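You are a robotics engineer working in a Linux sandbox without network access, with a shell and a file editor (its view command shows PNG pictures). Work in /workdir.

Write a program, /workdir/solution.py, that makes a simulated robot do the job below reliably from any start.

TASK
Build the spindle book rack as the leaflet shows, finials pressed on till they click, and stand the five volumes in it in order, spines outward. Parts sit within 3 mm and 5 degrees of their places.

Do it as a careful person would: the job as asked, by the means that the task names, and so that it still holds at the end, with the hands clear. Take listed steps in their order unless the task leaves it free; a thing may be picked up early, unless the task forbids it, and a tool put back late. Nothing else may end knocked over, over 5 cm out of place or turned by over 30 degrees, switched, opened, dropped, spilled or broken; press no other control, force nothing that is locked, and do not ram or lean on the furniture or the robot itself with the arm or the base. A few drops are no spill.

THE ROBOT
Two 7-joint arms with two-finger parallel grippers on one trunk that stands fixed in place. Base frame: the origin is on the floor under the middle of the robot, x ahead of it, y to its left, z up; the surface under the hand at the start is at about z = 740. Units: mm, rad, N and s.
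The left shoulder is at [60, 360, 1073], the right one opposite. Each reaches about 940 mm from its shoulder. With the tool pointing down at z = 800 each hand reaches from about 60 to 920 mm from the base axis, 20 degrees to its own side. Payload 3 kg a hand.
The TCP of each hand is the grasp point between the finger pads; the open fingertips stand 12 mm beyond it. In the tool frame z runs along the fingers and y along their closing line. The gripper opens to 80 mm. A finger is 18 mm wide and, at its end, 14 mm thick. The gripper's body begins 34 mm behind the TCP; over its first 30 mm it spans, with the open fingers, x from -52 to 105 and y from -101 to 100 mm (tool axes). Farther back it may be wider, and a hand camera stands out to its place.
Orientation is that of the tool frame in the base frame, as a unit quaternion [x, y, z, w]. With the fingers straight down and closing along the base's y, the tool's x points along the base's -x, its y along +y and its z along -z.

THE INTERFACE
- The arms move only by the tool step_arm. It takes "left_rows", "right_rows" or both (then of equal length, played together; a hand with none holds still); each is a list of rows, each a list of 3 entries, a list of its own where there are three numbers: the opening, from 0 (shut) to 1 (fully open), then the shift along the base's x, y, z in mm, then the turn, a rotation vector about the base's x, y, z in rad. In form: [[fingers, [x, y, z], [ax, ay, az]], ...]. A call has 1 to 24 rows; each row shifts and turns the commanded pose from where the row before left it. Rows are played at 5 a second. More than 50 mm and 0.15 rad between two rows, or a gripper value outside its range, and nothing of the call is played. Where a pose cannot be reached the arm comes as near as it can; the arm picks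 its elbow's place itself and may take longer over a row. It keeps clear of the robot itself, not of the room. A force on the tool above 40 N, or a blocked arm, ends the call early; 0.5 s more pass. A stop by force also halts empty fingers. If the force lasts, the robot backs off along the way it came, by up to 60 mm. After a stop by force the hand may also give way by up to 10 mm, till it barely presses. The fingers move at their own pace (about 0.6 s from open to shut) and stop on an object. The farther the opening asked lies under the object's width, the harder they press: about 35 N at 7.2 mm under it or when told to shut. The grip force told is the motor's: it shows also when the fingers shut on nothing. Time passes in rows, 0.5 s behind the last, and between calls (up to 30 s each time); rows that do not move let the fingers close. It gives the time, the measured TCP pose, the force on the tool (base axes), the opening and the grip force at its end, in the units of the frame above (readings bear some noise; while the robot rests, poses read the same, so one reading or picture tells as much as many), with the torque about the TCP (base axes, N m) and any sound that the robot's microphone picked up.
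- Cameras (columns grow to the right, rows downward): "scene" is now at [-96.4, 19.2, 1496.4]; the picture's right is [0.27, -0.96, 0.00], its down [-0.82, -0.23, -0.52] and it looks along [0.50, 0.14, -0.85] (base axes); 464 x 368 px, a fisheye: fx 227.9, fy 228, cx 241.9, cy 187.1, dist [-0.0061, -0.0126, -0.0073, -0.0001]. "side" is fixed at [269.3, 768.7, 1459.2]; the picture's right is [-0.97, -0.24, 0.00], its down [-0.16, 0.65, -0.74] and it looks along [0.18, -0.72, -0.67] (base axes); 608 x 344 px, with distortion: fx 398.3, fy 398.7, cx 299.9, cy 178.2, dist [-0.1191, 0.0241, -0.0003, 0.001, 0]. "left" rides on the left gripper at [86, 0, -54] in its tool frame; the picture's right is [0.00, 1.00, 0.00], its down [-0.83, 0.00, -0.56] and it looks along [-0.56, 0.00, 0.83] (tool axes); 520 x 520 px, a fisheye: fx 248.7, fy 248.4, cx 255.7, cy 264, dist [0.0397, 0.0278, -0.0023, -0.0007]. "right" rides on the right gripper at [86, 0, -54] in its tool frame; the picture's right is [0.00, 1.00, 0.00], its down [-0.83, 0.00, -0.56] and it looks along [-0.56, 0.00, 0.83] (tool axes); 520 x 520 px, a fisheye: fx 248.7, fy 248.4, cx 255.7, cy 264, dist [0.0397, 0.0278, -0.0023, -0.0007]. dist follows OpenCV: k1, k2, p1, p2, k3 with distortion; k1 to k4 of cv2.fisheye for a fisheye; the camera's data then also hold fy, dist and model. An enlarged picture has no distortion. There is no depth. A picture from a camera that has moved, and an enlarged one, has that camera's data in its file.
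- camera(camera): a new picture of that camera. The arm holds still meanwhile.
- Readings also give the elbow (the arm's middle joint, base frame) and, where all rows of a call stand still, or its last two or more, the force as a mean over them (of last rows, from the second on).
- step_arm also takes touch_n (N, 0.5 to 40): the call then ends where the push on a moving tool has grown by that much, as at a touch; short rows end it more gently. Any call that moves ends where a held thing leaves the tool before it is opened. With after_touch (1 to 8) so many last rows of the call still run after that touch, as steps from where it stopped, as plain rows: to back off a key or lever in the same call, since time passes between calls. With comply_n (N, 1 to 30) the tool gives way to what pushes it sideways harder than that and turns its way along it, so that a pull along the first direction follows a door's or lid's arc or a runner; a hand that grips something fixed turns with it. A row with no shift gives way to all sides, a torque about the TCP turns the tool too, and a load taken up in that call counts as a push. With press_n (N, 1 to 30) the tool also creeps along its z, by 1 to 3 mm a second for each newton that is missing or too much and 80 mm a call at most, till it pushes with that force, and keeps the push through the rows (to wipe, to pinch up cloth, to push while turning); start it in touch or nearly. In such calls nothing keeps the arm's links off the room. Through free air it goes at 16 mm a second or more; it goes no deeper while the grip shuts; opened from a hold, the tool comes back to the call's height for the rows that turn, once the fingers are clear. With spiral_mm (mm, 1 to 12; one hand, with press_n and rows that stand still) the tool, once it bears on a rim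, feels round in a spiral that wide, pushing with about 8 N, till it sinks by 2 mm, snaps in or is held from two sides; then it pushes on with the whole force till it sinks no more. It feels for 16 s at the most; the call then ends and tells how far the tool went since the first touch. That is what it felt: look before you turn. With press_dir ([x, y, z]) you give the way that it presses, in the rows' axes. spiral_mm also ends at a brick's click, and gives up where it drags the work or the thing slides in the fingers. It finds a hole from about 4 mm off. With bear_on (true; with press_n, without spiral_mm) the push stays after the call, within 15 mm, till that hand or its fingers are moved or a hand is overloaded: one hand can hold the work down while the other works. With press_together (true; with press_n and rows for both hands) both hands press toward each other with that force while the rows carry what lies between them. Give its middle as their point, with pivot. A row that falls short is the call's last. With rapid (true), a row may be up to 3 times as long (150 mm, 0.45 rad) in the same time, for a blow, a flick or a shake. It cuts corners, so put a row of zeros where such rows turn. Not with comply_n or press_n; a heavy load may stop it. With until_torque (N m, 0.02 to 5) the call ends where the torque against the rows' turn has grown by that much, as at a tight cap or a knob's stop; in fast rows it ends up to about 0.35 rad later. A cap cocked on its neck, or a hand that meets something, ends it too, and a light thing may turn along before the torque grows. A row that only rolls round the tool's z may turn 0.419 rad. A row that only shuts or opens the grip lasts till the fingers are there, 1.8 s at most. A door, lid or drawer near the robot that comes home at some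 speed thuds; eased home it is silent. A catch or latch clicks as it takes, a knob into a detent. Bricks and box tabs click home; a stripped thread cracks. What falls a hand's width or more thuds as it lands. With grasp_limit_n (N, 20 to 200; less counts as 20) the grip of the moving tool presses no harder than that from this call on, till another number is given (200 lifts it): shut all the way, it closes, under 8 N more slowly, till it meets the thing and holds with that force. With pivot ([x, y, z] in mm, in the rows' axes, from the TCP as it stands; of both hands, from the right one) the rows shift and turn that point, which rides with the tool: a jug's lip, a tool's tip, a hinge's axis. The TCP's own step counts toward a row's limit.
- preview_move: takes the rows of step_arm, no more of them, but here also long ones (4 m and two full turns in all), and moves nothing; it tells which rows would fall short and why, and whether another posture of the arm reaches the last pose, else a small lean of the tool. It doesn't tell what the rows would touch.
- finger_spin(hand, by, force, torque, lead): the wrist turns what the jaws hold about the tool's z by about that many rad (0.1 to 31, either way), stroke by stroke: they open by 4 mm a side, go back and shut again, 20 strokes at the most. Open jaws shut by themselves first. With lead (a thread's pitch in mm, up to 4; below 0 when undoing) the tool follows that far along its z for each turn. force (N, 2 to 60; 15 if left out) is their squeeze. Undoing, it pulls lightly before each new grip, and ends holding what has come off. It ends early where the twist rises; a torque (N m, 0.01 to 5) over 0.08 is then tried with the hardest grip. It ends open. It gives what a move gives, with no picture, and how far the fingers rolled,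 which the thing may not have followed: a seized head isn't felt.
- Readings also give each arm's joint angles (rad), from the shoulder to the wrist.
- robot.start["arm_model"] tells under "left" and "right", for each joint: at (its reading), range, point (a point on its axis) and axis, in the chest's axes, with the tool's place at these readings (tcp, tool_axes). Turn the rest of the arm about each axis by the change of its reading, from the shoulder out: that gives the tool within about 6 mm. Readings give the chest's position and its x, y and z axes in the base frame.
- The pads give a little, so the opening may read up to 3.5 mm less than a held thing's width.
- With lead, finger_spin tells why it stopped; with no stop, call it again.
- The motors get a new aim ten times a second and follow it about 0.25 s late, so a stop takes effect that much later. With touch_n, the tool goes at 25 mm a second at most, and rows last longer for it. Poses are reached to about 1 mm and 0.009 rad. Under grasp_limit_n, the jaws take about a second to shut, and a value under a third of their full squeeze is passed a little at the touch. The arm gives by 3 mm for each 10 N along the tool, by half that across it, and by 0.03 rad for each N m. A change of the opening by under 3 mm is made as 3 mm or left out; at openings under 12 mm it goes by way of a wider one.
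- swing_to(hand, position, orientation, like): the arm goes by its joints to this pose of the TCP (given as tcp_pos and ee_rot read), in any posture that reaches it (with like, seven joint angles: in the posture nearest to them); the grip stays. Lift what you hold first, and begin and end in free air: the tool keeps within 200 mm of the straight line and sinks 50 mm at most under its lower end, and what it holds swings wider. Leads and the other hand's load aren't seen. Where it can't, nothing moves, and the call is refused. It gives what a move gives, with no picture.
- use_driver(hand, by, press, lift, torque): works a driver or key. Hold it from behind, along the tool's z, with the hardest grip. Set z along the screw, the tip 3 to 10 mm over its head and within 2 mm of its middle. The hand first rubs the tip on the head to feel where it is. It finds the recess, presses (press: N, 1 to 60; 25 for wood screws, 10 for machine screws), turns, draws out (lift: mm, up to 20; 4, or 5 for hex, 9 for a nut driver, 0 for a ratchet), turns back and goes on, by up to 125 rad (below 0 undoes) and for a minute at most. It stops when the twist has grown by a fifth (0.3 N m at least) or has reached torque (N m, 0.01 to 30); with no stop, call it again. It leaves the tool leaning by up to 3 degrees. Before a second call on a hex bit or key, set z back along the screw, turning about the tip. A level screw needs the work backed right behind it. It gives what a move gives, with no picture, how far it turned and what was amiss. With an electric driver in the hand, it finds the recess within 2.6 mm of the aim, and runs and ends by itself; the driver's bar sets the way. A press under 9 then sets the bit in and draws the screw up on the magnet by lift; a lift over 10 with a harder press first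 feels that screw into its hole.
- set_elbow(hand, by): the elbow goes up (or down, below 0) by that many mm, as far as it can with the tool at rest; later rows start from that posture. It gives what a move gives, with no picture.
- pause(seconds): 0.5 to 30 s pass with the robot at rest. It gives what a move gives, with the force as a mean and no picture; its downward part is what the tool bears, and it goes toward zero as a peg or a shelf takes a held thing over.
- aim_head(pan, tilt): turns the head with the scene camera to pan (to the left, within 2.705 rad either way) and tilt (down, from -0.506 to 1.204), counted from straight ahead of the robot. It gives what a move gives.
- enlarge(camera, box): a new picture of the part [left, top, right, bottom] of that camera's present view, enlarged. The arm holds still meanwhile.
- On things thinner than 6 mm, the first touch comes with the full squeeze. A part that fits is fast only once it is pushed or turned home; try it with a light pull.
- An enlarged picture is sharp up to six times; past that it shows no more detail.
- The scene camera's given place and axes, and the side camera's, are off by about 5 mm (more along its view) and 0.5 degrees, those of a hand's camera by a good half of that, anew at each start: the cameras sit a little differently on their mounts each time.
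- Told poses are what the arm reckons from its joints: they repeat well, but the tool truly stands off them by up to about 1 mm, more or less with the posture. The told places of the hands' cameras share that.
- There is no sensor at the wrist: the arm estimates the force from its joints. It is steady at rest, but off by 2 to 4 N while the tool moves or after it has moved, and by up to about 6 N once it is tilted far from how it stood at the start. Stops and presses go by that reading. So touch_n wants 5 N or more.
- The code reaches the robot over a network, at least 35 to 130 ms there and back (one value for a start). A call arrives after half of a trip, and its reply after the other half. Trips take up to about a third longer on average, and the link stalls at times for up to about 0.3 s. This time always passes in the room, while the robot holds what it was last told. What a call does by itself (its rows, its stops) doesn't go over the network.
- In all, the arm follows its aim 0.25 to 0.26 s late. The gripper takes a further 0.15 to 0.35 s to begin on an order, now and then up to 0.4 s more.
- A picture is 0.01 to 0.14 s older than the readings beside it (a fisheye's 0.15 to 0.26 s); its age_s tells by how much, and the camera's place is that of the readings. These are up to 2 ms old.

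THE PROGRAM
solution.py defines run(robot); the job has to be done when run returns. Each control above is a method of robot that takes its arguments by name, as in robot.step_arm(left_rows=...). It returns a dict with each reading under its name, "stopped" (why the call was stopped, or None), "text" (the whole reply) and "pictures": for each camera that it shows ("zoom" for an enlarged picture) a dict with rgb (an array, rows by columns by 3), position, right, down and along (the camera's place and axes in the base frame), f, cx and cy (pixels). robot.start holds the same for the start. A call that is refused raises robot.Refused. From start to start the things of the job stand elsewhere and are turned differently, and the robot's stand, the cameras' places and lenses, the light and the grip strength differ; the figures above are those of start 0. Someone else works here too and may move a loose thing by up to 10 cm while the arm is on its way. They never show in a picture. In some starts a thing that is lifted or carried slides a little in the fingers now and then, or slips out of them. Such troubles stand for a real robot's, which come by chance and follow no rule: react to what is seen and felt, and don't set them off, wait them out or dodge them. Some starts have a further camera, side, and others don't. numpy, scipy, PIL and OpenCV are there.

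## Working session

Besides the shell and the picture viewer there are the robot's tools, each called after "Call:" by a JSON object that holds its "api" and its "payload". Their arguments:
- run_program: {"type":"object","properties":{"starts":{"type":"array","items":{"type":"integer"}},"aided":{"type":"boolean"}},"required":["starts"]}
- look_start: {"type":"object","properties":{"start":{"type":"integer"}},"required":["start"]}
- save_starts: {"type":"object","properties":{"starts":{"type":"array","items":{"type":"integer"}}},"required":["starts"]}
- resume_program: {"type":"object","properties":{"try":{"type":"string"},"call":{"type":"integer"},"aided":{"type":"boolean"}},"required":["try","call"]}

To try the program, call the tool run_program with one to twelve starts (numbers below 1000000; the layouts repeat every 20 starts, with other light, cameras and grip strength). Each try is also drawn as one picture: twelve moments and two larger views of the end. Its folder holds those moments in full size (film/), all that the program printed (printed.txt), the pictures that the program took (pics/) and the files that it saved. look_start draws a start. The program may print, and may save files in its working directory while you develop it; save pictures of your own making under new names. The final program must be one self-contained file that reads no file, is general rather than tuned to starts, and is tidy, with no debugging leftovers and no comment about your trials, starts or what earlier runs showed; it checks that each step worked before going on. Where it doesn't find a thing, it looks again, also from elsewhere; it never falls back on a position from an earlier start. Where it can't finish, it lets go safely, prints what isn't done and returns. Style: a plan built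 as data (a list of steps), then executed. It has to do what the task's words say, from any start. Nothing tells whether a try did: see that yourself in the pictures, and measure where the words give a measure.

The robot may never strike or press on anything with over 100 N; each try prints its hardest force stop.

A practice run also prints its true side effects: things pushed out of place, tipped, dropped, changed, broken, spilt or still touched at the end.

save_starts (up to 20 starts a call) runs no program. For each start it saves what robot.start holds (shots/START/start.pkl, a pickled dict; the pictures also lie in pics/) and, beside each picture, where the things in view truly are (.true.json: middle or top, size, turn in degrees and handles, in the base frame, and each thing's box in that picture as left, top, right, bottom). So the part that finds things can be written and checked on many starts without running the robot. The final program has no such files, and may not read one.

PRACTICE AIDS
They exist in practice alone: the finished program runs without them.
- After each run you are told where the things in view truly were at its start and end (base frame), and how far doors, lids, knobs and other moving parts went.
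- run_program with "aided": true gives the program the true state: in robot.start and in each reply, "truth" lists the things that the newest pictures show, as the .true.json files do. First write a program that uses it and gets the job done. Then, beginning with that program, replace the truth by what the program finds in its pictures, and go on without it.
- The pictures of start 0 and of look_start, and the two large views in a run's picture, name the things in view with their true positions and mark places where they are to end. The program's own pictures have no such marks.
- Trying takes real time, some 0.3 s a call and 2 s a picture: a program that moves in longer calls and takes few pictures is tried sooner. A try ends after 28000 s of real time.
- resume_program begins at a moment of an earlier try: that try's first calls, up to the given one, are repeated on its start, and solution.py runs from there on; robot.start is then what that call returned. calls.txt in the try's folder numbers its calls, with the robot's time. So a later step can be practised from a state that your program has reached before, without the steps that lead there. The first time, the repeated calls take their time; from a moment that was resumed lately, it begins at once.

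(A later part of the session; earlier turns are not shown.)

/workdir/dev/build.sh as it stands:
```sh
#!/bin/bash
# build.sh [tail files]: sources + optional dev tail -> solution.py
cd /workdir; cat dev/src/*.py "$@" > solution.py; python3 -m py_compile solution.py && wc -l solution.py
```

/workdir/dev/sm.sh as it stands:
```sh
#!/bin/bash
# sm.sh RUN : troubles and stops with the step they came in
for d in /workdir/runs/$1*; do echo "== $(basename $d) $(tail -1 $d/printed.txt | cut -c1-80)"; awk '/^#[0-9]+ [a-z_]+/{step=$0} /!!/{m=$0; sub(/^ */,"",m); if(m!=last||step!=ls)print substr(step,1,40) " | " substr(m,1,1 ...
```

Call:
{"api": "run_program", "payload": {"starts": [434,435,436,437,438,439,440,441,442,443,444,445], "aided": true}}

```text
start 434: the program ran to its end; ended at 1689 s after 1083 calls; force stops 0; side effects: none; picture: runs/085_start434/film.png
truly, at the start (base frame, mm): rack base middle [573.0, 81.0, 757.0], turned -96.0 degrees; spindle middle [637.0, -129.0, 796.0], turned 2.0 degrees; spindle middle [639.0, -179.0, 796.0], turned 2.0 degrees; spindle middle [640.0, -229.0, 796.0], turned 2.0 degrees; spindle middle [641.0, -279.0, 796.0], turned 2.0 degrees; long rail middle [323.0, 95.0, 747.0], turned -94.0 degrees; short rail middle [401.0, 148.0, 747.0], turned -8.0 degrees; short rail middle [384.0, -250.0, 747.0], turned 73.0 degrees; divider middle [539.0, -121.0, 784.0], turned -91.0 degrees; divider middle [538.0, -169.0, 784.0], turned -91.0 degrees; divider middle [537.0, -217.0, 784.0], turned -91.0 degrees; divider middle [536.0, -265.0, 784.0], turned -91.0 degrees; red volume middle [601.0, 401.0, 817.0], turned -90.0 degrees; blue volume middle [465.0, 302.0, 817.0], turned -90.0 degrees; yellow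 volume middle [601.0, 335.0, 817.0], turned -90.0 degrees; green volume middle [600.0, 269.0, 817.0], turned -90.0 degrees
truly, at the end (base frame, mm): rack base middle [545.0, 85.0, 757.0], turned -95.0 degrees; spindle middle [609.0, 182.0, 808.0], turned -35.0 degrees; spindle middle [592.0, -21.0, 808.0], turned 10.0 degrees; spindle middle [497.0, 191.0, 808.0], turned 41.0 degrees; spindle middle [480.0, -12.0, 808.0], turned 39.0 degrees; long rail middle [601.0, 80.0, 839.0], turned -94.0 degrees; short rail middle [537.0, -17.0, 839.0], turned -94.0 degrees; short rail middle [553.0, 186.0, 839.0], turned -94.0 degrees; divider middle [541.0, 145.0, 796.0], turned -94.0 degrees; divider middle [539.0, 105.0, 796.0], turned -95.0 degrees; divider middle [534.0, 66.0, 796.0], turned -95.0 degrees; divider middle [531.0, 26.0, 796.0], turned -95.0 degrees; red volume middle [543.0, 165.0, 845.0], turned -95.0 degrees; blue volume middle [541.0, 125.0, 845.0], turned -95.0 degrees; yellow volume middle [536.0, 85.0, 845.0], turned -95.0 degrees; green volume middle [534.0, 46.0, 845.0], turned -94.0 degrees
off: 0 clicks 4 309 MB

start 435: the program ran to its end; ended at 1822 s after 1114 calls; force stops 0; side effects: none; picture: runs/085_start435/film.png
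truly, at the start (base frame, mm): rack base middle [710.0, 170.0, 757.0], turned -90.0 degrees; spindle middle [798.0, 4.0, 796.0], turned -2.0 degrees; spindle middle [796.0, -46.0, 796.0], turned -2.0 degrees; spindle middle [794.0, -96.0, 796.0], turned -2.0 degrees; spindle middle [792.0, -146.0, 796.0], turned -2.0 degrees; long rail middle [811.0, 188.0, 747.0], turned 90.0 degrees; short rail middle [523.0, 296.0, 747.0], turned 13.0 degrees; short rail middle [640.0, -266.0, 747.0], turned -155.0 degrees; divider middle [694.0, 7.0, 784.0], turned -89.0 degrees; divider middle [694.0, -41.0, 784.0], turned -89.0 degrees; divider middle [695.0, -89.0, 784.0], turned -89.0 degrees; divider middle [695.0, -137.0, 784.0], turned -89.0 degrees; red volume middle [763.0, 481.0, 817.0], turned -90.0 degrees; blue volume middle [627.0, 382.0, 817.0], turned -90.0 degrees; yellow volume middle [763.0, 415.0, 817.0], turned -90.0 degrees; green volume middle [763.0, 349.0, 817.0], turned -90.0 degrees
truly, at the end (base frame, mm): rack base middle [532.0, 170.0, 757.0], turned -91.0 degrees; spindle middle [589.0, 272.0, 808.0], turned 43.0 degrees; spindle middle [587.0, 68.0, 808.0], turned 14.0 degrees; spindle middle [476.0, 68.0, 808.0], turned 31.0 degrees; spindle middle [477.0, 273.0, 808.0], turned 44.0 degrees; long rail middle [588.0, 170.0, 839.0], turned -91.0 degrees; short rail middle [534.0, 272.0, 839.0], turned -91.0 degrees; short rail middle [532.0, 68.0, 839.0], turned -90.0 degrees; divider middle [525.0, 229.0, 796.0], turned -90.0 degrees; divider middle [524.0, 190.0, 796.0], turned -91.0 degrees; divider middle [525.0, 150.0, 796.0], turned -90.0 degrees; divider middle [524.0, 111.0, 796.0], turned -90.0 degrees; red volume middle [526.0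, 251.0, 845.0], turned -91.0 degrees; blue volume middle [525.0, 209.0, 845.0], turned -91.0 degrees; yellow volume middle [524.0, 169.0, 845.0], turned -91.0 degrees; green volume middle [525.0, 130.0, 845.0], turned -91.0 degrees
off: 0 clicks 4 309 MB

start 436: the program ran to its end; ended at 1949 s after 1246 calls; force stops 0; side effects: none; picture: runs/085_start436/film.png
truly, at the start (base frame, mm): rack base middle [716.0, -31.0, 757.0], turned -89.0 degrees; spindle middle [798.0, -228.0, 796.0], turned -1.0 degrees; spindle middle [798.0, -278.0, 796.0], turned -1.0 degrees; spindle middle [797.0, -328.0, 796.0], turned -1.0 degrees; spindle middle [796.0, -378.0, 796.0], turned -1.0 degrees; long rail middle [586.0, -26.0, 747.0], turned -101.0 degrees; short rail middle [531.0, 197.0, 747.0], turned 167.0 degrees; short rail middle [533.0, -225.0, 747.0], turned -114.0 degrees; divider middle [691.0, -200.0, 784.0], turned -93.0 degrees; divider middle [689.0, -248.0, 784.0], turned -93.0 degrees; divider middle [686.0, -296.0, 784.0], turned -93.0 degrees; divider middle [684.0, -344.0, 784.0], turned -93.0 degrees; red volume middle [763.0, 281.0, 817.0], turned -90.0 degrees; blue volume middle [627.0, 182.0, 817.0], turned -90.0 degrees; yellow volume middle [763.0, 215.0, 817.0], turned -90.0 degrees; green volume middle [763.0, 149.0, 817.0], turned -90.0 degrees
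truly, at the end (base frame, mm): rack base middle [696.0, -32.0, 757.0], turned -89.0 degrees; spindle middle [750.0, 71.0, 808.0], turned 32.0 degrees; spindle middle [755.0, -132.0, 808.0], turned 15.0 degrees; spindle middle [643.0, -135.0, 808.0], turned 155.0 degrees; spindle middle [638.0, 69.0, 808.0], turned 46.0 degrees; long rail middle [753.0, -30.0, 839.0], turned -89.0 degrees; short rail middle [699.0, -134.0, 839.0], turned -88.0 degrees; short rail middle [694.0, 70.0, 839.0], turned -89.0 degrees; divider middle [687.0, 27.0, 796.0], turned -89.0 degrees; divider middle [689.0, -12.0, 796.0], turned -89.0 degrees; divider middle [689.0, -52.0, 796.0], turned -89.0 degrees; divider middle [689.0, -91.0, 796.0], turned -89.0 degrees; red volume middle [687.0, 48.0, 845.0], turned -89.0 degrees; blue volume middle [687.0, 7.0, 845.0], turned -89.0 degrees; yellow volume middle [689.0, -33.0, 845.0], turned -89.0 degrees; green volume middle [690.0, -71.0, 845.0], turned -88.0 degrees
off: 0 clicks 4 315 MB

start 437: the program ran to its end; ended at 1542 s after 1006 calls; force stops 0; side effects: none; picture: runs/085_start437/film.png
truly, at the start (base frame, mm): rack base middle [679.0, 63.0, 757.0], turned -90.0 degrees; spindle middle [711.0, -122.0, 796.0], turned -3.0 degrees; spindle middle [708.0, -172.0, 796.0], turned -3.0 degrees; spindle middle [706.0, -222.0, 796.0], turned -3.0 degrees; spindle middle [703.0, -272.0, 796.0], turned -3.0 degrees; long rail middle [539.0, 77.0, 747.0], turned -84.0 degrees; short rail middle [433.0, 140.0, 747.0], turned 8.0 degrees; short rail middle [460.0, -79.0, 747.0], turned 153.0 degrees; divider middle [573.0, -114.0, 784.0], turned -79.0 degrees; divider middle [582.0, -161.0, 784.0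], turned -79.0 degrees; divider middle [591.0, -209.0, 784.0], turned -79.0 degrees; divider middle [600.0, -256.0, 784.0], turned -79.0 degrees; red volume middle [713.0, 381.0, 817.0], turned -90.0 degrees; blue volume middle [577.0, 282.0, 817.0], turned -90.0 degrees; yellow volume middle [713.0, 315.0, 817.0], turned -90.0 degrees; green volume middle [713.0, 249.0, 817.0], turned -90.0 degrees
truly, at the end (base frame, mm): rack base middle [640.0, 64.0, 757.0], turned -89.0 degrees; spindle middle [695.0, 166.0, 808.0], turned 76.0 degrees; spindle middle [698.0, -37.0, 808.0], turned 15.0 degrees; spindle middle [584.0, 165.0, 808.0], turned 31.0 degrees; spindle middle [585.0, -38.0, 808.0], turned 16.0 degrees; long rail middle [697.0, 64.0, 839.0], turned -89.0 degrees; short rail middle [642.0, -38.0, 839.0], turned -90.0 degrees; short rail middle [640.0, 166.0, 839.0], turned -90.0 degrees; divider middle [631.0, 124.0, 796.0], turned -90.0 degrees; divider middle [632.0, 84.0, 796.0], turned -89.0 degrees; divider middle [632.0, 45.0, 796.0], turned -89.0 degrees; divider middle [633.0, 5.0, 796.0], turned -90.0 degrees; red volume middle [631.0, 143.0, 845.0], turned -89.0 degrees; blue volume middle [632.0, 102.0, 845.0], turned -89.0 degrees; yellow volume middle [632.0, 64.0, 845.0], turned -89.0 degrees; green volume middle [633.0, 26.0, 845.0], turned -90.0 degrees
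off: 0 clicks 4 325 MB

start 438: the program ran to its end; ended at 1419 s after 939 calls; force stops 0; side effects: none; picture: runs/085_start438/film.png
truly, at the start (base frame, mm): rack base middle [658.0, 18.0, 757.0], turned -93.0 degrees; spindle middle [745.0, -160.0, 796.0], turned 0.0 degrees; spindle middle [745.0, -210.0, 796.0], turned 0.0 degrees; spindle middle [745.0, -260.0, 796.0], turned 0.0 degrees; spindle middle [745.0, -310.0, 796.0], turned 0.0 degrees; long rail middle [531.0, -61.0, 747.0], turned -95.0 degrees; short rail middle [435.0, 174.0, 747.0], turned -164.0 degrees; short rail middle [475.0, -75.0, 747.0], turned -11.0 degrees; divider middle [649.0, -168.0, 784.0], turned -93.0 degrees; divider middle [647.0, -215.0, 784.0], turned -93.0 degrees; divider middle [644.0, -263.0, 784.0], turned -93.0 degrees; divider middle [642.0, -311.0, 784.0], turned -93.0 degrees; red volume middle [713.0, 331.0, 817.0], turned -90.0 degrees; blue volume middle [577.0, 232.0, 817.0], turned -90.0 degrees; yellow volume middle [713.0, 265.0, 817.0], turned -90.0 degrees; green volume middle [713.0, 199.0, 817.0], turned -90.0 degrees
truly, at the end (base frame, mm): rack base middle [647.0, 19.0, 757.0], turned -93.0 degrees; spindle middle [707.0, 119.0, 808.0], turned 42.0 degrees; spindle middle [699.0, -85.0, 808.0], turned 11.0 degrees; spindle middle [596.0, 123.0, 808.0], turned 43.0 degrees; spindle middle [587.0, -80.0, 808.0], turned 28.0 degrees; long rail middle [703.0, 17.0, 839.0], turned -93.0 degrees; short rail middle [643.0, -83.0, 839.0], turned -93.0 degrees; short rail middle [652.0, 121.0, 839.0], turned -93.0 degrees; divider middle [641.0, 79.0, 796.0], turned -93.0 degrees; divider middle [640.0, 39.0, 796.0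], turned -93.0 degrees; divider middle [638.0, 0.0, 796.0], turned -93.0 degrees; divider middle [636.0, -39.0, 796.0], turned -93.0 degrees; red volume middle [642.0, 98.0, 845.0], turned -93.0 degrees; blue volume middle [640.0, 58.0, 845.0], turned -92.0 degrees; yellow volume middle [639.0, 21.0, 845.0], turned -93.0 degrees; green volume middle [638.0, -20.0, 845.0], turned -93.0 degrees
off: 0 clicks 4 321 MB

start 439: the program ran to its end; ended at 1853 s after 1186 calls; force stops 0; side effects: none; picture: runs/085_start439/film.png
truly, at the start (base frame, mm): rack base middle [507.0, 35.0, 757.0], turned -91.0 degrees; spindle middle [595.0, -160.0, 796.0], turned 0.0 degrees; spindle middle [595.0, -210.0, 796.0], turned 0.0 degrees; spindle middle [595.0, -260.0, 796.0], turned 0.0 degrees; spindle middle [595.0, -310.0, 796.0], turned 0.0 degrees; long rail middle [391.0, 30.0, 747.0], turned -87.0 degrees; short rail middle [342.0, 86.0, 747.0], turned -6.0 degrees; short rail middle [302.0, -255.0, 747.0], turned -149.0 degrees; divider middle [454.0, -146.0, 784.0], turned -74.0 degrees; divider middle [467.0, -193.0, 784.0], turned -74.0 degrees; divider middle [480.0, -239.0, 784.0], turned -74.0 degrees; divider middle [493.0, -285.0, 784.0], turned -74.0 degrees; red volume middle [563.0, 331.0, 817.0], turned -90.0 degrees; blue volume middle [427.0, 232.0, 817.0], turned -90.0 degrees; yellow volume middle [563.0, 265.0, 817.0], turned -90.0 degrees; green volume middle [563.0, 199.0, 817.0], turned -90.0 degrees
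truly, at the end (base frame, mm): rack base middle [495.0, 35.0, 757.0], turned -90.0 degrees; spindle middle [552.0, 137.0, 808.0], turned -77.0 degrees; spindle middle [551.0, -67.0, 808.0], turned 15.0 degrees; spindle middle [439.0, 138.0, 808.0], turned 45.0 degrees; spindle middle [439.0, -67.0, 808.0], turned 45.0 degrees; long rail middle [552.0, 35.0, 839.0], turned -90.0 degrees; short rail middle [495.0, -67.0, 839.0], turned -90.0 degrees; short rail middle [496.0, 137.0, 839.0], turned -90.0 degrees; divider middle [487.0, 94.0, 796.0], turned -90.0 degrees; divider middle [488.0, 55.0, 796.0], turned -90.0 degrees; divider middle [486.0, 15.0, 796.0], turned -90.0 degrees; divider middle [487.0, -24.0, 796.0], turned -90.0 degrees; red volume middle [487.0, 116.0, 845.0], turned -91.0 degrees; blue volume middle [487.0, 73.0, 845.0], turned -90.0 degrees; yellow volume middle [485.0, 34.0, 845.0], turned -90.0 degrees; green volume middle [488.0, -3.0, 845.0], turned -91.0 degrees
off: 0 clicks 4 329 MB

start 440: the program ran to its end; ended at 3455 s after 2324 calls; force stops 0; side effects: rack finial2 is still touched; picture: runs/085_start440/film.png
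truly, at the start (base frame, mm): rack base middle [518.0, 125.0, 757.0], turned -90.0 degrees; spindle middle [580.0, -64.0, 796.0], turned 1.0 degrees; spindle middle [581.0, -114.0, 796.0], turned 1.0 degrees; spindle middle [581.0, -164.0, 796.0], turned 1.0 degrees; spindle middle [582.0, -214.0, 796.0], turned 1.0 degrees; long rail middle [361.0, 132.0, 747.0], turned -78.0 degrees; short rail middle [299.0, 255.0, 747.0], turned 1.0 degrees; short rail middle [337.0, -110.0, 747.0], turned 163.0 degrees; divider middle [478.0, -110.0, 784.0], turned -90.0 degrees; divider middle [478.0, -158.0, 784.0], turned -90.0 degrees; divider middle [478.0, -206.0, 784.0], turned -90.0 degrees; divider middle [478.0, -254.0, 784.0], turned -90.0 degrees; red volume middle [553.0, 432.0, 817.0], turned -95.0 degrees; blue volume middle [409.0, 346.0, 817.0], turned -95.0 degrees; yellow volume middle [547.0, 366.0, 817.0], turned -95.0 degrees; green volume middle [541.0, 300.0, 817.0], turned -95.0 degrees
truly, at the end (base frame, mm): rack base middle [500.0, 125.0, 757.0], turned -90.0 degrees; spindle middle [556.0, 227.0, 808.0], turned -45.0 degrees; spindle middle [556.0, 23.0, 808.0], turned 13.0 degrees; spindle middle [444.0, 227.0, 808.0], turned 46.0 degrees; spindle middle [443.0, 23.0, 808.0], turned 31.0 degrees; long rail middle [556.0, 125.0, 839.0], turned -90.0 degrees; short rail middle [500.0, 22.0, 839.0], turned -90.0 degrees; short rail middle [500.0, 227.0, 839.0], turned -90.0 degrees; divider middle [492.0, 184.0, 796.0], turned -90.0 degrees; divider middle [491.0, 145.0, 796.0], turned -90.0 degrees; divider middle [492.0, 105.0, 796.0], turned -90.0 degrees; divider middle [492.0, 66.0, 796.0], turned -90.0 degrees; red volume middle [553.0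, 432.0, 817.0], turned -95.0 degrees; blue volume middle [409.0, 346.0, 817.0], turned -95.0 degrees; yellow volume middle [547.0, 366.0, 817.0], turned -95.0 degrees; green volume middle [541.0, 300.0, 817.0], turned -95.0 degrees
front right finial <run_path>.Trouble: no finial is to be seen
off: volume 1:[-228.6, 61.0, -28.0]t0 volume 2:[-181.8, -83.0, -28.0]t0 volume 3:[-241.0, 55.0, -28.0]t0 volume 4:[-214.2, 49.0, -28.0]t0 4 clicks 3 324 MB

start 441: the program ran to its end; ended at 1807 s after 1109 calls; force stops 0; side effects: none; picture: runs/085_start441/film.png
truly, at the start (base frame, mm): rack base middle [510.0, 18.0, 757.0], turned 86.0 degrees; spindle middle [595.0, -164.0, 796.0], turned -4.0 degrees; spindle middle [592.0, -214.0, 796.0], turned -4.0 degrees; spindle middle [588.0, -264.0, 796.0], turned -4.0 degrees; spindle middle [585.0, -314.0, 796.0], turned -4.0 degrees; long rail middle [352.0, 43.0, 747.0], turned -87.0 degrees; short rail middle [288.0, -11.0, 747.0], turned -14.0 degrees; short rail middle [322.0, -290.0, 747.0], turned 176.0 degrees; divider middle [485.0, -163.0, 784.0], turned -90.0 degrees; divider middle [485.0, -211.0, 784.0], turned -90.0 degrees; divider middle [485.0, -259.0, 784.0], turned -90.0 degrees; divider middle [485.0, -307.0, 784.0], turned -90.0 degrees; red volume middle [553.0, 338.0, 817.0], turned -98.0 degrees; blue volume middle [405.0, 259.0, 817.0], turned -98.0 degrees; yellow volume middle [544.0, 273.0, 817.0], turned -98.0 degrees; green volume middle [535.0, 207.0, 817.0], turned -98.0 degrees
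truly, at the end (base frame, mm): rack base middle [510.0, 18.0, 757.0], turned 86.0 degrees; spindle middle [448.0, -79.0, 808.0], turned 10.0 degrees; spindle middle [461.0, 124.0, 808.0], turned 43.0 degrees; spindle middle [560.0, -87.0, 808.0], turned 11.0 degrees; spindle middle [573.0, 117.0, 808.0], turned -48.0 degrees; long rail middle [455.0, 22.0, 839.0], turned -94.0 degrees; short rail middle [504.0, -83.0, 839.0], turned 86.0 degrees; short rail middle [517.0, 121.0, 839.0], turned 86.0 degrees; divider middle [514.0, -41.0, 796.0], turned -94.0 degrees; divider middle [517.0, -2.0, 796.0], turned -94.0 degrees; divider middle [519.0, 38.0, 796.0], turned -94.0 degrees; divider middle [522.0, 77.0, 796.0], turned -94.0 degrees; red volume middle [512.0, -63.0, 845.0], turned 86.0 degrees; blue volume middle [516.0, -22.0, 845.0], turned 86.0 degrees; yellow volume middle [518.0, 17.0, 845.0], turned 86.0 degrees; green volume middle [521.0, 57.0, 845.0], turned 86.0 degrees
off: 0 clicks 4 321 MB

start 442: the program ran to its end; ended at 1783 s after 1157 calls; force stops 0; side effects: none; picture: runs/085_start442/film.png
truly, at the start (base frame, mm): rack base middle [727.0, 135.0, 757.0], turned -90.0 degrees; spindle middle [795.0, -60.0, 796.0], turned 0.0 degrees; spindle middle [795.0, -110.0, 796.0], turned 0.0 degrees; spindle middle [795.0, -160.0, 796.0], turned 0.0 degrees; spindle middle [795.0, -210.0, 796.0], turned 0.0 degrees; long rail middle [506.0, -25.0, 747.0], turned 89.0 degrees; short rail middle [494.0, 235.0, 747.0], turned 8.0 degrees; short rail middle [457.0, -10.0, 747.0], turned -179.0 degrees; divider middle [675.0, -48.0, 784.0], turned -87.0 degrees; divider middle [678.0, -96.0, 784.0], turned -87.0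 degrees; divider middle [680.0, -144.0, 784.0], turned -87.0 degrees; divider middle [682.0, -192.0, 784.0], turned -87.0 degrees; red volume middle [746.0, 451.0, 817.0], turned -86.0 degrees; blue volume middle [617.0, 344.0, 817.0], turned -86.0 degrees; yellow volume middle [750.0, 385.0, 817.0], turned -86.0 degrees; green volume middle [754.0, 319.0, 817.0], turned -86.0 degrees
truly, at the end (base frame, mm): rack base middle [698.0, 134.0, 757.0], turned -90.0 degrees; spindle middle [754.0, 237.0, 808.0], turned 77.0 degrees; spindle middle [756.0, 33.0, 808.0], turned 15.0 degrees; spindle middle [642.0, 235.0, 808.0], turned 31.0 degrees; spindle middle [643.0, 32.0, 808.0], turned 15.0 degrees; long rail middle [755.0, 135.0, 839.0], turned 90.0 degrees; short rail middle [700.0, 32.0, 839.0], turned -90.0 degrees; short rail middle [698.0, 236.0, 839.0], turned -89.0 degrees; divider middle [690.0, 193.0, 796.0], turned -90.0 degrees; divider middle [690.0, 154.0, 796.0], turned -89.0 degrees; divider middle [691.0, 114.0, 796.0], turned -90.0 degrees; divider middle [691.0, 75.0, 796.0], turned -90.0 degrees; red volume middle [691.0, 213.0, 845.0], turned -90.0 degrees; blue volume middle [690.0, 173.0, 845.0], turned -90.0 degrees; yellow volume middle [691.0, 135.0, 845.0], turned -90.0 degrees; green volume middle [691.0, 94.0, 845.0], turned -90.0 degrees
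off: 0 clicks 4 317 MB

start 443: the program ran to its end; ended at 1508 s after 984 calls; force stops 0; side effects: none; picture: runs/085_start443/film.png
truly, at the start (base frame, mm): rack base middle [562.0, 72.0, 757.0], turned -93.0 degrees; spindle middle [635.0, -91.0, 796.0], turned 0.0 degrees; spindle middle [635.0, -141.0, 796.0], turned 0.0 degrees; spindle middle [636.0, -191.0, 796.0], turned 0.0 degrees; spindle middle [636.0, -241.0, 796.0], turned 0.0 degrees; long rail middle [385.0, 73.0, 747.0], turned 89.0 degrees; short rail middle [357.0, -124.0, 747.0], turned 149.0 degrees; short rail middle [391.0, -313.0, 747.0], turned -140.0 degrees; divider middle [522.0, -107.0, 784.0], turned -89.0 degrees; divider middle [522.0, -155.0, 784.0], turned -89.0 degrees; divider middle [523.0, -203.0, 784.0], turned -89.0 degrees; divider middle [523.0, -251.0, 784.0], turned -89.0 degrees; red volume middle [606.0, 397.0, 817.0], turned -95.0 degrees; blue volume middle [461.0, 312.0, 817.0], turned -95.0 degrees; yellow volume middle [600.0, 332.0, 817.0], turned -95.0 degrees; green volume middle [594.0, 266.0, 817.0], turned -95.0 degrees
truly, at the end (base frame, mm): rack base middle [544.0, 73.0, 757.0], turned -92.0 degrees; spindle middle [603.0, 173.0, 808.0], turned -33.0 degrees; spindle middle [596.0, -30.0, 808.0], turned 13.0 degrees; spindle middle [492.0, 177.0, 808.0], turned 43.0 degrees; spindle middle [484.0, -26.0, 808.0], turned 29.0 degrees; long rail middle [600.0, 71.0, 839.0], turned 88.0 degrees; short rail middle [540.0, -29.0, 839.0], turned -92.0 degrees; short rail middle [548.0, 175.0, 839.0], turned -92.0 degrees; divider middle [538.0, 133.0, 796.0], turned -92.0 degrees; divider middle [536.0, 93.0, 796.0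], turned -92.0 degrees; divider middle [535.0, 54.0, 796.0], turned -92.0 degrees; divider middle [534.0, 14.0, 796.0], turned -92.0 degrees; red volume middle [539.0, 152.0, 845.0], turned -92.0 degrees; blue volume middle [537.0, 112.0, 845.0], turned -92.0 degrees; yellow volume middle [536.0, 73.0, 845.0], turned -92.0 degrees; green volume middle [534.0, 33.0, 845.0], turned -92.0 degrees
off: 0 clicks 4 317 MB

start 444: the program ran to its end; ended at 2280 s after 1378 calls; force stops 0; side effects: rack volume1 on the floor; picture: runs/085_start444/film.png
truly, at the start (base frame, mm): rack base middle [531.0, 10.0, 757.0], turned -86.0 degrees; spindle middle [597.0, -169.0, 796.0], turned -6.0 degrees; spindle middle [592.0, -219.0, 796.0], turned -6.0 degrees; spindle middle [587.0, -268.0, 796.0], turned -6.0 degrees; spindle middle [582.0, -318.0, 796.0], turned -6.0 degrees; long rail middle [408.0, 46.0, 747.0], turned -85.0 degrees; short rail middle [321.0, 140.0, 747.0], turned 169.0 degrees; short rail middle [302.0, -346.0, 747.0], turned -7.0 degrees; divider middle [459.0, -204.0, 784.0], turned -90.0 degrees; divider middle [459.0, -252.0, 784.0], turned -90.0 degrees; divider middle [459.0, -300.0, 784.0], turned -90.0 degrees; divider middle [459.0, -348.0, 784.0], turned -90.0 degrees; red volume middle [557.0, 336.0, 817.0], turned -89.0 degrees; blue volume middle [424.0, 234.0, 817.0], turned -89.0 degrees; yellow volume middle [559.0, 270.0, 817.0], turned -89.0 degrees; green volume middle [561.0, 204.0, 817.0], turned -89.0 degrees
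truly, at the end (base frame, mm): rack base middle [494.0, 9.0, 757.0], turned -85.0 degrees; spindle middle [526.0, 115.0, 813.0], turned 40.0 degrees; spindle middle [558.0, -88.0, 808.0], turned 16.0 degrees; spindle middle [430.0, 106.0, 808.0], turned 35.0 degrees; spindle middle [446.0, -98.0, 808.0], turned 34.0 degrees; long rail middle [606.0, 110.0, 815.0], turned -159.0 degrees; short rail middle [321.0, 140.0, 747.0], turned 169.0 degrees; short rail middle [302.0, -346.0, 747.0], turned -7.0 degrees; divider middle [482.0, 67.0, 796.0], turned -85.0 degrees; divider middle [485.0, 28.0, 796.0], turned -85.0 degrees; divider middle [488.0, -12.0, 796.0], turned -85.0 degrees; divider middle [491.0, -51.0, 796.0], turned -85.0 degrees; red volume middle [556.0, 529.0, 12.0], turned -128.0 degrees; blue volume middle [422.0, 234.0, 817.0], turned -89.0 degrees; yellow volume middle [559.0, 328.0, 770.0], turned -88.0 degrees; green volume middle [549.0, 258.0, 794.0], turned -87.0 degrees
back rail <run_path>.Trouble: the rack is not to be seen
off: back left spindle:[-1.3, -14.9, 5.0]t21 back rail:[-90.9, 64.4, -24.0]t50 left rail:[-44.1, -160.9, -92.0]t0 right rail:[-247.1, -160.9, -92.0]t0 8 clicks 0 324 MB

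start 445: the program ran to its end; ended at 1557 s after 1003 calls; force stops 0; side effects: none; picture: runs/085_start445/film.png
truly, at the start (base frame, mm): rack base middle [717.0, 52.0, 757.0], turned -90.0 degrees; spindle middle [795.0, -110.0, 796.0], turned 0.0 degrees; spindle middle [795.0, -160.0, 796.0], turned 0.0 degrees; spindle middle [795.0, -210.0, 796.0], turned 0.0 degrees; spindle middle [795.0, -260.0, 796.0], turned 0.0 degrees; long rail middle [591.0, 9.0, 747.0], turned -91.0 degrees; short rail middle [486.0, 97.0, 747.0], turned -4.0 degrees; short rail middle [526.0, -152.0, 747.0], turned 93.0 degrees; divider middle [684.0, -135.0, 784.0], turned -91.0 degrees; divider middle [684.0, -183.0, 784.0], turned -91.0 degrees; divider middle [683.0, -231.0, 784.0], turned -91.0 degrees; divider middle [682.0, -279.0, 784.0], turned -91.0 degrees; red volume middle [763.0, 381.0, 817.0], turned -90.0 degrees; blue volume middle [627.0, 282.0, 817.0], turned -90.0 degrees; yellow volume middle [763.0, 315.0, 817.0], turned -90.0 degrees; green volume middle [763.0, 249.0, 817.0], turned -90.0 degrees
truly, at the end (base frame, mm): rack base middle [696.0, 52.0, 757.0], turned -90.0 degrees; spindle middle [752.0, 155.0, 808.0], turned 46.0 degrees; spindle middle [753.0, -49.0, 808.0], turned 15.0 degrees; spindle middle [640.0, 154.0, 808.0], turned 31.0 degrees; spindle middle [641.0, -50.0, 808.0], turned 15.0 degrees; long rail middle [752.0, 53.0, 839.0], turned -90.0 degrees; short rail middle [697.0, -50.0, 839.0], turned -90.0 degrees; short rail middle [696.0, 154.0, 839.0], turned -90.0 degrees; divider middle [688.0, 111.0, 796.0], turned -90.0 degrees; divider middle [688.0, 72.0, 796.0], turned -90.0 degrees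; divider middle [688.0, 32.0, 796.0], turned -90.0 degrees; divider middle [689.0, -7.0, 796.0], turned -90.0 degrees; red volume middle [688.0, 132.0, 845.0], turned -90.0 degrees; blue volume middle [688.0, 91.0, 845.0], turned -90.0 degrees; yellow volume middle [689.0, 52.0, 845.0], turned -90.0 degrees; green volume middle [689.0, 13.0, 845.0], turned -89.0 degrees
off: 0 clicks 4 314 MB
```

```bash
cd /workdir; dev/build.sh; dev/sm.sh 085_start440 30; dev/sm.sh 085_start444 30;  awk '/install back rail/{f=1} f' runs/085_start444/log.txt | cut -c1-220 | head -90
```

```text
2520 solution.py
== 085_start440 off: volume 1:[-228.6, 61.0, -28.0]t0 volume 2:[-181.8, -83.0, -28.0]t0 volume 3
#517 install left rail | !! there is no room for the hand at the left rail
#657 install back left finial | !! the finial slipped out of the jaws
#923 install front right finial | !! the finial slipped out of the jaws
#1037 install front right finial | !! the finial slipped out of the jaws
#1143 install front right finial | !! the finial slipped out of the jaws
#1271 install front right finial | !! no finial is to be seen
#1348 install front right finial | !! no finial is to be seen
#1429 install front right finial | !! no finial is to be seen
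#1532 install front right finial | !! no finial is to be seen
#1609 install front right finial | !! no finial is to be seen
#1683 install front right finial | !! no finial is to be seen
#1785 install front right finial | !! no finial is to be seen
#1862 install front right finial | !! no finial is to be seen
#1940 install front right finial | !! no finial is to be seen
#2043 install front right finial | !! no finial is to be seen
#2120 install front right finial | !! no finial is to be seen
#2197 install front right finial | !! no finial is to be seen
#2320 install front right finial | !! no finial is to be seen
== 085_start444 off: back left spindle:[-1.3, -14.9, 5.0]t21 back rail:[-90.9, 64.4, -24.0]t50 l
#416 install front right spindle | !! the spindle slipped out of the jaws
#496 install back rail | !! the rack is not to be seen
#568 recover 0 | !! the rack is not to be seen
#596 install back rail | !! the rack is not to be seen
#623 recover 1 | !! the rack is not to be seen
#651 install back rail | !! the rack is not to be seen
#678 recover 2 | !! the rack is not to be seen
#706 install back rail | !! the rack is not to be seen
#733 recover 3 | !! the rack is not to be seen
#761 install back rail | !! the rack is not to be seen
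#788 recover 4 | !! the rack is not to be seen
#816 install back rail | !! the rack is not to be seen
#839 recover 5 | !! the rack is not to be seen
#867 install back rail | !! the rack is not to be seen
#894 recover 6 | !! the rack is not to be seen
#922 install back rail | !! the rack is not to be seen
#946 recover 7 | !! the rack is not to be seen
#974 install back rail | !! the rack is not to be seen
#998 recover 8 | !! the rack is not to be seen
#1026 install back rail | !! the rack is not to be seen
#1050 recover 9 | !! the rack is not to be seen
#1078 install back rail | !! the rack is not to be seen
#1106 recover 10 | !! the rack is not to be seen
#1134 install back rail | !! the rack is not to be seen
#1161 recover 11 | !! the rack is not to be seen
#1189 install back rail | !! the rack is not to be seen
#1216 recover 12 | !! the rack is not to be seen
#1244 install back rail | !! the rack is not to be seen
#1271 recover 13 | !! the rack is not to be seen
#1299 install back rail | !! the rack is not to be seen
#496 install back rail
 #496 grasp long rail(500.5,-519.5,741.2|-15.4) Way[right c4.7 [501.0, -519.0, 756.0] yaw-15 lean[0.0, 0.0] rel0.0]
  resting @502 s0.74 d[0.1, 0.1, 0.1] r[0.0, 0.0, 0.1]
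  -> None gap17.5 
 #506 bring right back rail
   #509 step_arm {} STOP None SOUND thud, thud heard: thud, thud
  #510 watch_rack right
   load @512 s0.25 d[-0.0, -0.0, 0.0] r[0.0, 0.0, -0.0] T[-6.6, 86.0, 2.8] y-1 t2
   re_rack @512 s0.45 d[0.8, 2.2, -0.2] r[0.0, 0.0, -0.4] T[0.6, 1.5, 0.5] y0 t0
   nd_rack @512 s0.45 d[0.9, 2.4, -0.5] r[0.0, 0.0, -0.5]
   re_rack @512 s0.45 d[0.8, 2.2, -0.2] r[0.0, 0.0, -0.4] T[-1.7, 2.1, 1.0] y1 t0
   -> True  
  -> Way[right c3.5 [549.0, 12.0, 859.0] yaw95 lean[-0.0, 0.0] rel12]  
 #512 aim right back rail Way[right c3.5 [549.0, 12.0, 859.0] yaw95 lean[-0.0, 0.0] rel12]
  load @516 s0.34 d[-0.0, -0.0, -0.0] r[0.0, -0.0, -0.0] T[-5.8, 86.8, 4.5] y-0 t3
  load @519 s0.31 d[-0.0, -0.0, 0.0] r[0.0, 0.0, -0.0] T[-5.9, 86.4, 3.4] y-0 t2
  re_rack @519 s0.43 d[0.3, -0.4, -0.8] r[0.0, 0.0, -0.1] T[-1.3, 2.2, 1.5] y1 t0
  load @522 s0.33 d[0.0, -0.0, 0.0] r[0.0, -0.0, -0.0] T[-6.0, 86.4, 5.7] y0 t3
  re_rack @522 s0.43 d[0.1, 0.2, -0.5] r[0.0, 0.0, -0.1] T[-1.6, 2.2, 1.2] y1 t0
  load @525 s0.32 d[0.0, 0.0, 0.0] r[0.0, -0.0, -0.0] T[-5.7, 85.7, 9.3] y0 t6
  re_rack @525 s0.44 d[-0.2, -0.2, -0.5] r[0.0, 0.0, 0.1] T[-1.3, 2.2, 1.2] y1 t0
 #525 insert right Way[right c3.5 [549.0, 12.0, 859.0] yaw95 lean[-0.0, 0.0] rel12]
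  load @529 s0.51 d[2.7, -0.1, -0.9] r[-0.0, -10.2, 0.0] T[-7.0, 81.2, 26.1] y1 t15
   #530 OFF right d[-0.2, 0.9, 4.1] r[0.1, 0.4, 0.2] q [0.68, 0.52, 0.0, 1.87, -0.2, 0.87, -0.82] plan [0.69, 0.51, -0.01, 1.87, -0.19, 0.87, -0.84] time_s: 793.1 left_tcp_pos: [160.9, 719.7, 1019.6] left_ee_rot: [-0.606
  load @533 s0.47 d[2.9, 0.2, -0.4] r[-0.0, -10.0, -0.0] T[-6.0, 80.5, 24.0] y-0 t13
  load @537 s0.47 d[3.3, -0.3, 2.6] r[0.0, -5.3, 0.0] T[-6.7, 79.6, 17.3] y-0 t10
  load @541 s0.44 d[-0.4, -0.3, 0.1] r[0.0, -0.0, -0.0] T[-6.4, 80.1, 18.3] y-0 t11
  -> True F[2.3, -1.8, 12.9] gap17.8 
   #543 OFF right d[-2.2, 1.1, 5.0] r[0.9, 0.8, 0.5] q [0.81, 0.57, -0.08, 1.71, -0.33, 1.18, -0.73] plan [0.75, 0.56, -0.01, 1.69, -0.35, 1.21, -0.73] time_s: 808.5 left_tcp_pos: [161.0, 719.8, 1019.5] left_ee_rot: [-0.
 #543 inspect right back rail
  re_rack @545 s0.37 d[-0.4, -0.2, 0.2] r[0.0, 0.0, 0.3] T[-1.1, 2.1, 0.6] y0 t0
  inspect @545 s0.24 d[-1.9, 1.6, 3.4] r[-1.3, 1.3, -0.5] T[16.0, 78.7, 20.8] y-17 t17
 #545 press back rail
   #550 lift_elbow right (160.0,-720.4,1019.6|105.0) q [-0.5, -0.6, -0.8] -> [-0.8, -0.5, -0.5] plan [-1.3, -0.5, 0.0] 1.3
  #554 watch_rack left
   re_rack @556 s0.17 d[-1.7, -0.6, -0.1] r[0.0, 0.0, -0.2] T[-1.1, 2.1, 0.6] y0 t0
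   nd_rack @556 s0.17 d[-1.9, -0.4, -0.1] r[0.0, 0.0, -0.3]
   nd_rack @560 s0.28 d[-1.3, -0.8, -0.6] r[0.0, 0.0, -0.2]
   !! the rack is not to be seen
  !! the rack is not to be seen
 !! the rack is not to be seen
#568 recover 0
   #575 lift_elbow left (160.6,719.6,1019.6|-105.2) q [-0.7, -0.6, -0.6] -> [-1.2, -0.5, -0.1] plan [-1.3, -0.5, 0.0] 0.9
 #578 watch_rack right
  re_rack @580 s0.39 d[-0.7, -1.4, -0.1] r[0.0, 0.0, -0.1] T[-1.1, 2.1, 0.6] y0 t0
  nd_rack @580 s0.39 d[-0.4, -1.8, -0.2] r[0.0, 0.0, 0.4]
   #581 lift_elbow right (426.1,6.4,1020.1|179.5) q [0.2, -0.0, 0.6] -> [0.2, -0.0, 0.6] plan [0.8, -0.0, -0.0] 0.0
   #584 swing_back right (426.1,6.4,1020.1|179.5) q [0.2, -0.0, 0.6] -> [0.4, -0.0, 0.3] plan [0.8, -0.0, -0.0] 0.6
  nd_rack @588 s0.39 d[-0.4, -1.8, -0.3] r[0.0, 0.0, 0.4]
  !! the rack is not to be seen
#596 install back rail
 #596 press back rail
   #601 lift_elbow right (160.6,-719.8,1020.1|105.0) q [-0.7, -0.6, -0.6] -> [-1.0, -0.5, -0.3] plan [-1.3, -0.5, -0.0] 1.0
  #605 watch_rack left
   re_rack @607 s0.17 d[-0.9, -1.6, -0.3] r[0.0, 0.0, -0.0] T[-1.1, 2.1, 0.6] y0 t0
   nd_rack @607 s0.20 d[-1.8, 2.2, -0.2] r[0.0, 0.0, 0.1]
   #608 lift_elbow left (551.3,11.4,898.2|150.2) q [-0.0, 0.5, 0.7] -> [0.1, 0.4, 0.5] plan [0.6, 0.4, 0.0] 0.4
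   #611 swing_back left (551.0,11.3,952.5|150.3) q [0.1, 0.3, 0.6] -> [0.6, 0.3, 0.0] plan [0.6, 0.3, 0.0] 0.3
   nd_rack @615 s0.27 d[-1.0, -1.5, -0.5] r[0.0, 0.0, -0.0]
   !! the rack is not to be seen
  !! the rack is not to be seen
 !! the rack is not to be seen
#623 recover 1
   #630 lift_elbow left (160.0,719.0,1020.5|-105.2) q [-0.4, -0.7, -0.9] -> [-1.2, -0.5, -0.1] plan [-1.3, -0.5, 0.0] 0.4
 #633 watch_rack right
  re_rack @635 s0.39 d[-0.6, -1.5, -0.1] r[0.0, 0.0, -0.1] T[-1.1, 2.1, 0.6] y0 t0
  nd_rack @635 s0.39 d[-0.7, -1.6, -0.2] r[0.0, 0.0, -0.1]
   #636 lift_elbow right (424.7,6.5,1020.1|179.9) q [-0.1, -0.1, 0.9] -> [-0.1, -0.1, 0.9] plan [0.8, -0.0, -0.0] 0.0
   #639 swing_back right (424.7,6.5,1020.1|179.9) q [-0.1, -0.1, 0.9] -> [0.5, -0.0, 0.3] plan [0.8, -0.0, -0.0] 0.4
  nd_rack @643 s0.39 d[-0.3, -1.5, -0.3] r[0.0, 0.0, 0.5]
  !! the rack is not to be seen
#651 install back rail
 #651 press back rail
   #656 lift_elbow right (160.8,-719.7,1020.3|104.7) q [-0.6, -0.6, -0.7] -> [-0.8, -0.5, -0.5] plan [-1.3, -0.5, 0.0] 0.5
  #660 watch_rack left
   re_rack @662 s0.17 d[-1.7, -0.9, -0.1] r[0.0, 0.0, -0.1] T[-1.1, 2.1, 0.6] y0 t0
   nd_rack @662 s0.17 d[-1.3, -1.2, 0.1] r[0.0, 0.0, -1.1]
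   #663 lift_elbow left (551.0,10.6,898.2|150.1) q [-0.0, 0.5, 0.7] -> [0.1, 0.4, 0.5] plan [0.6, 0.4, 0.0] 0.1
   #666 swing_back left (550.8,10.7,951.9|150.1) q [0.1, 0.4, 0.6] -> [0.6, 0.3, 0.0] plan [0.6, 0.3, 0.0] 0.1
   nd_rack @670 s0.27 d[-1.4, -0.4, -0.4] r[0.0, 0.0, -0.3]
   !! the rack is not to be seen
  !! the rack is not to be seen
 !! the rack is not to be seen
#678 recover 2
   #685 lift_elbow left (159.8,719.5,1020.3|-104.8) q [-0.4, -0.7, -0.9] -> [-1.2, -0.5, -0.1] plan [-1.3, -0.5, 0.0] 0.7
 #688 watch_rack right
  re_rack @690 s0.39 d[-0.7, -1.2, -0.1] r[0.0, 0.0, -0.1] T[-1.1, 2.1, 0.6] y0 t0
  nd_rack @690 s0.39 d[-0.7, -1.3, -0.2] r[0.0, 0.0, -0.0]
   #691 lift_elbow right (426.1,6.8,1020.8|179.8) q [0.2, -0.0, 0.6] -> [0.2, -0.0, 0.6] plan [0.8, -0.0, -0.0] 0.1
   #694 swing_back right (426.1,6.8,1020.7|179.8) q [0.2, -0.0, 0.6] -> [0.6, -0.0, 0.2] plan [0.8, -0.0, -0.0] 0.2
```

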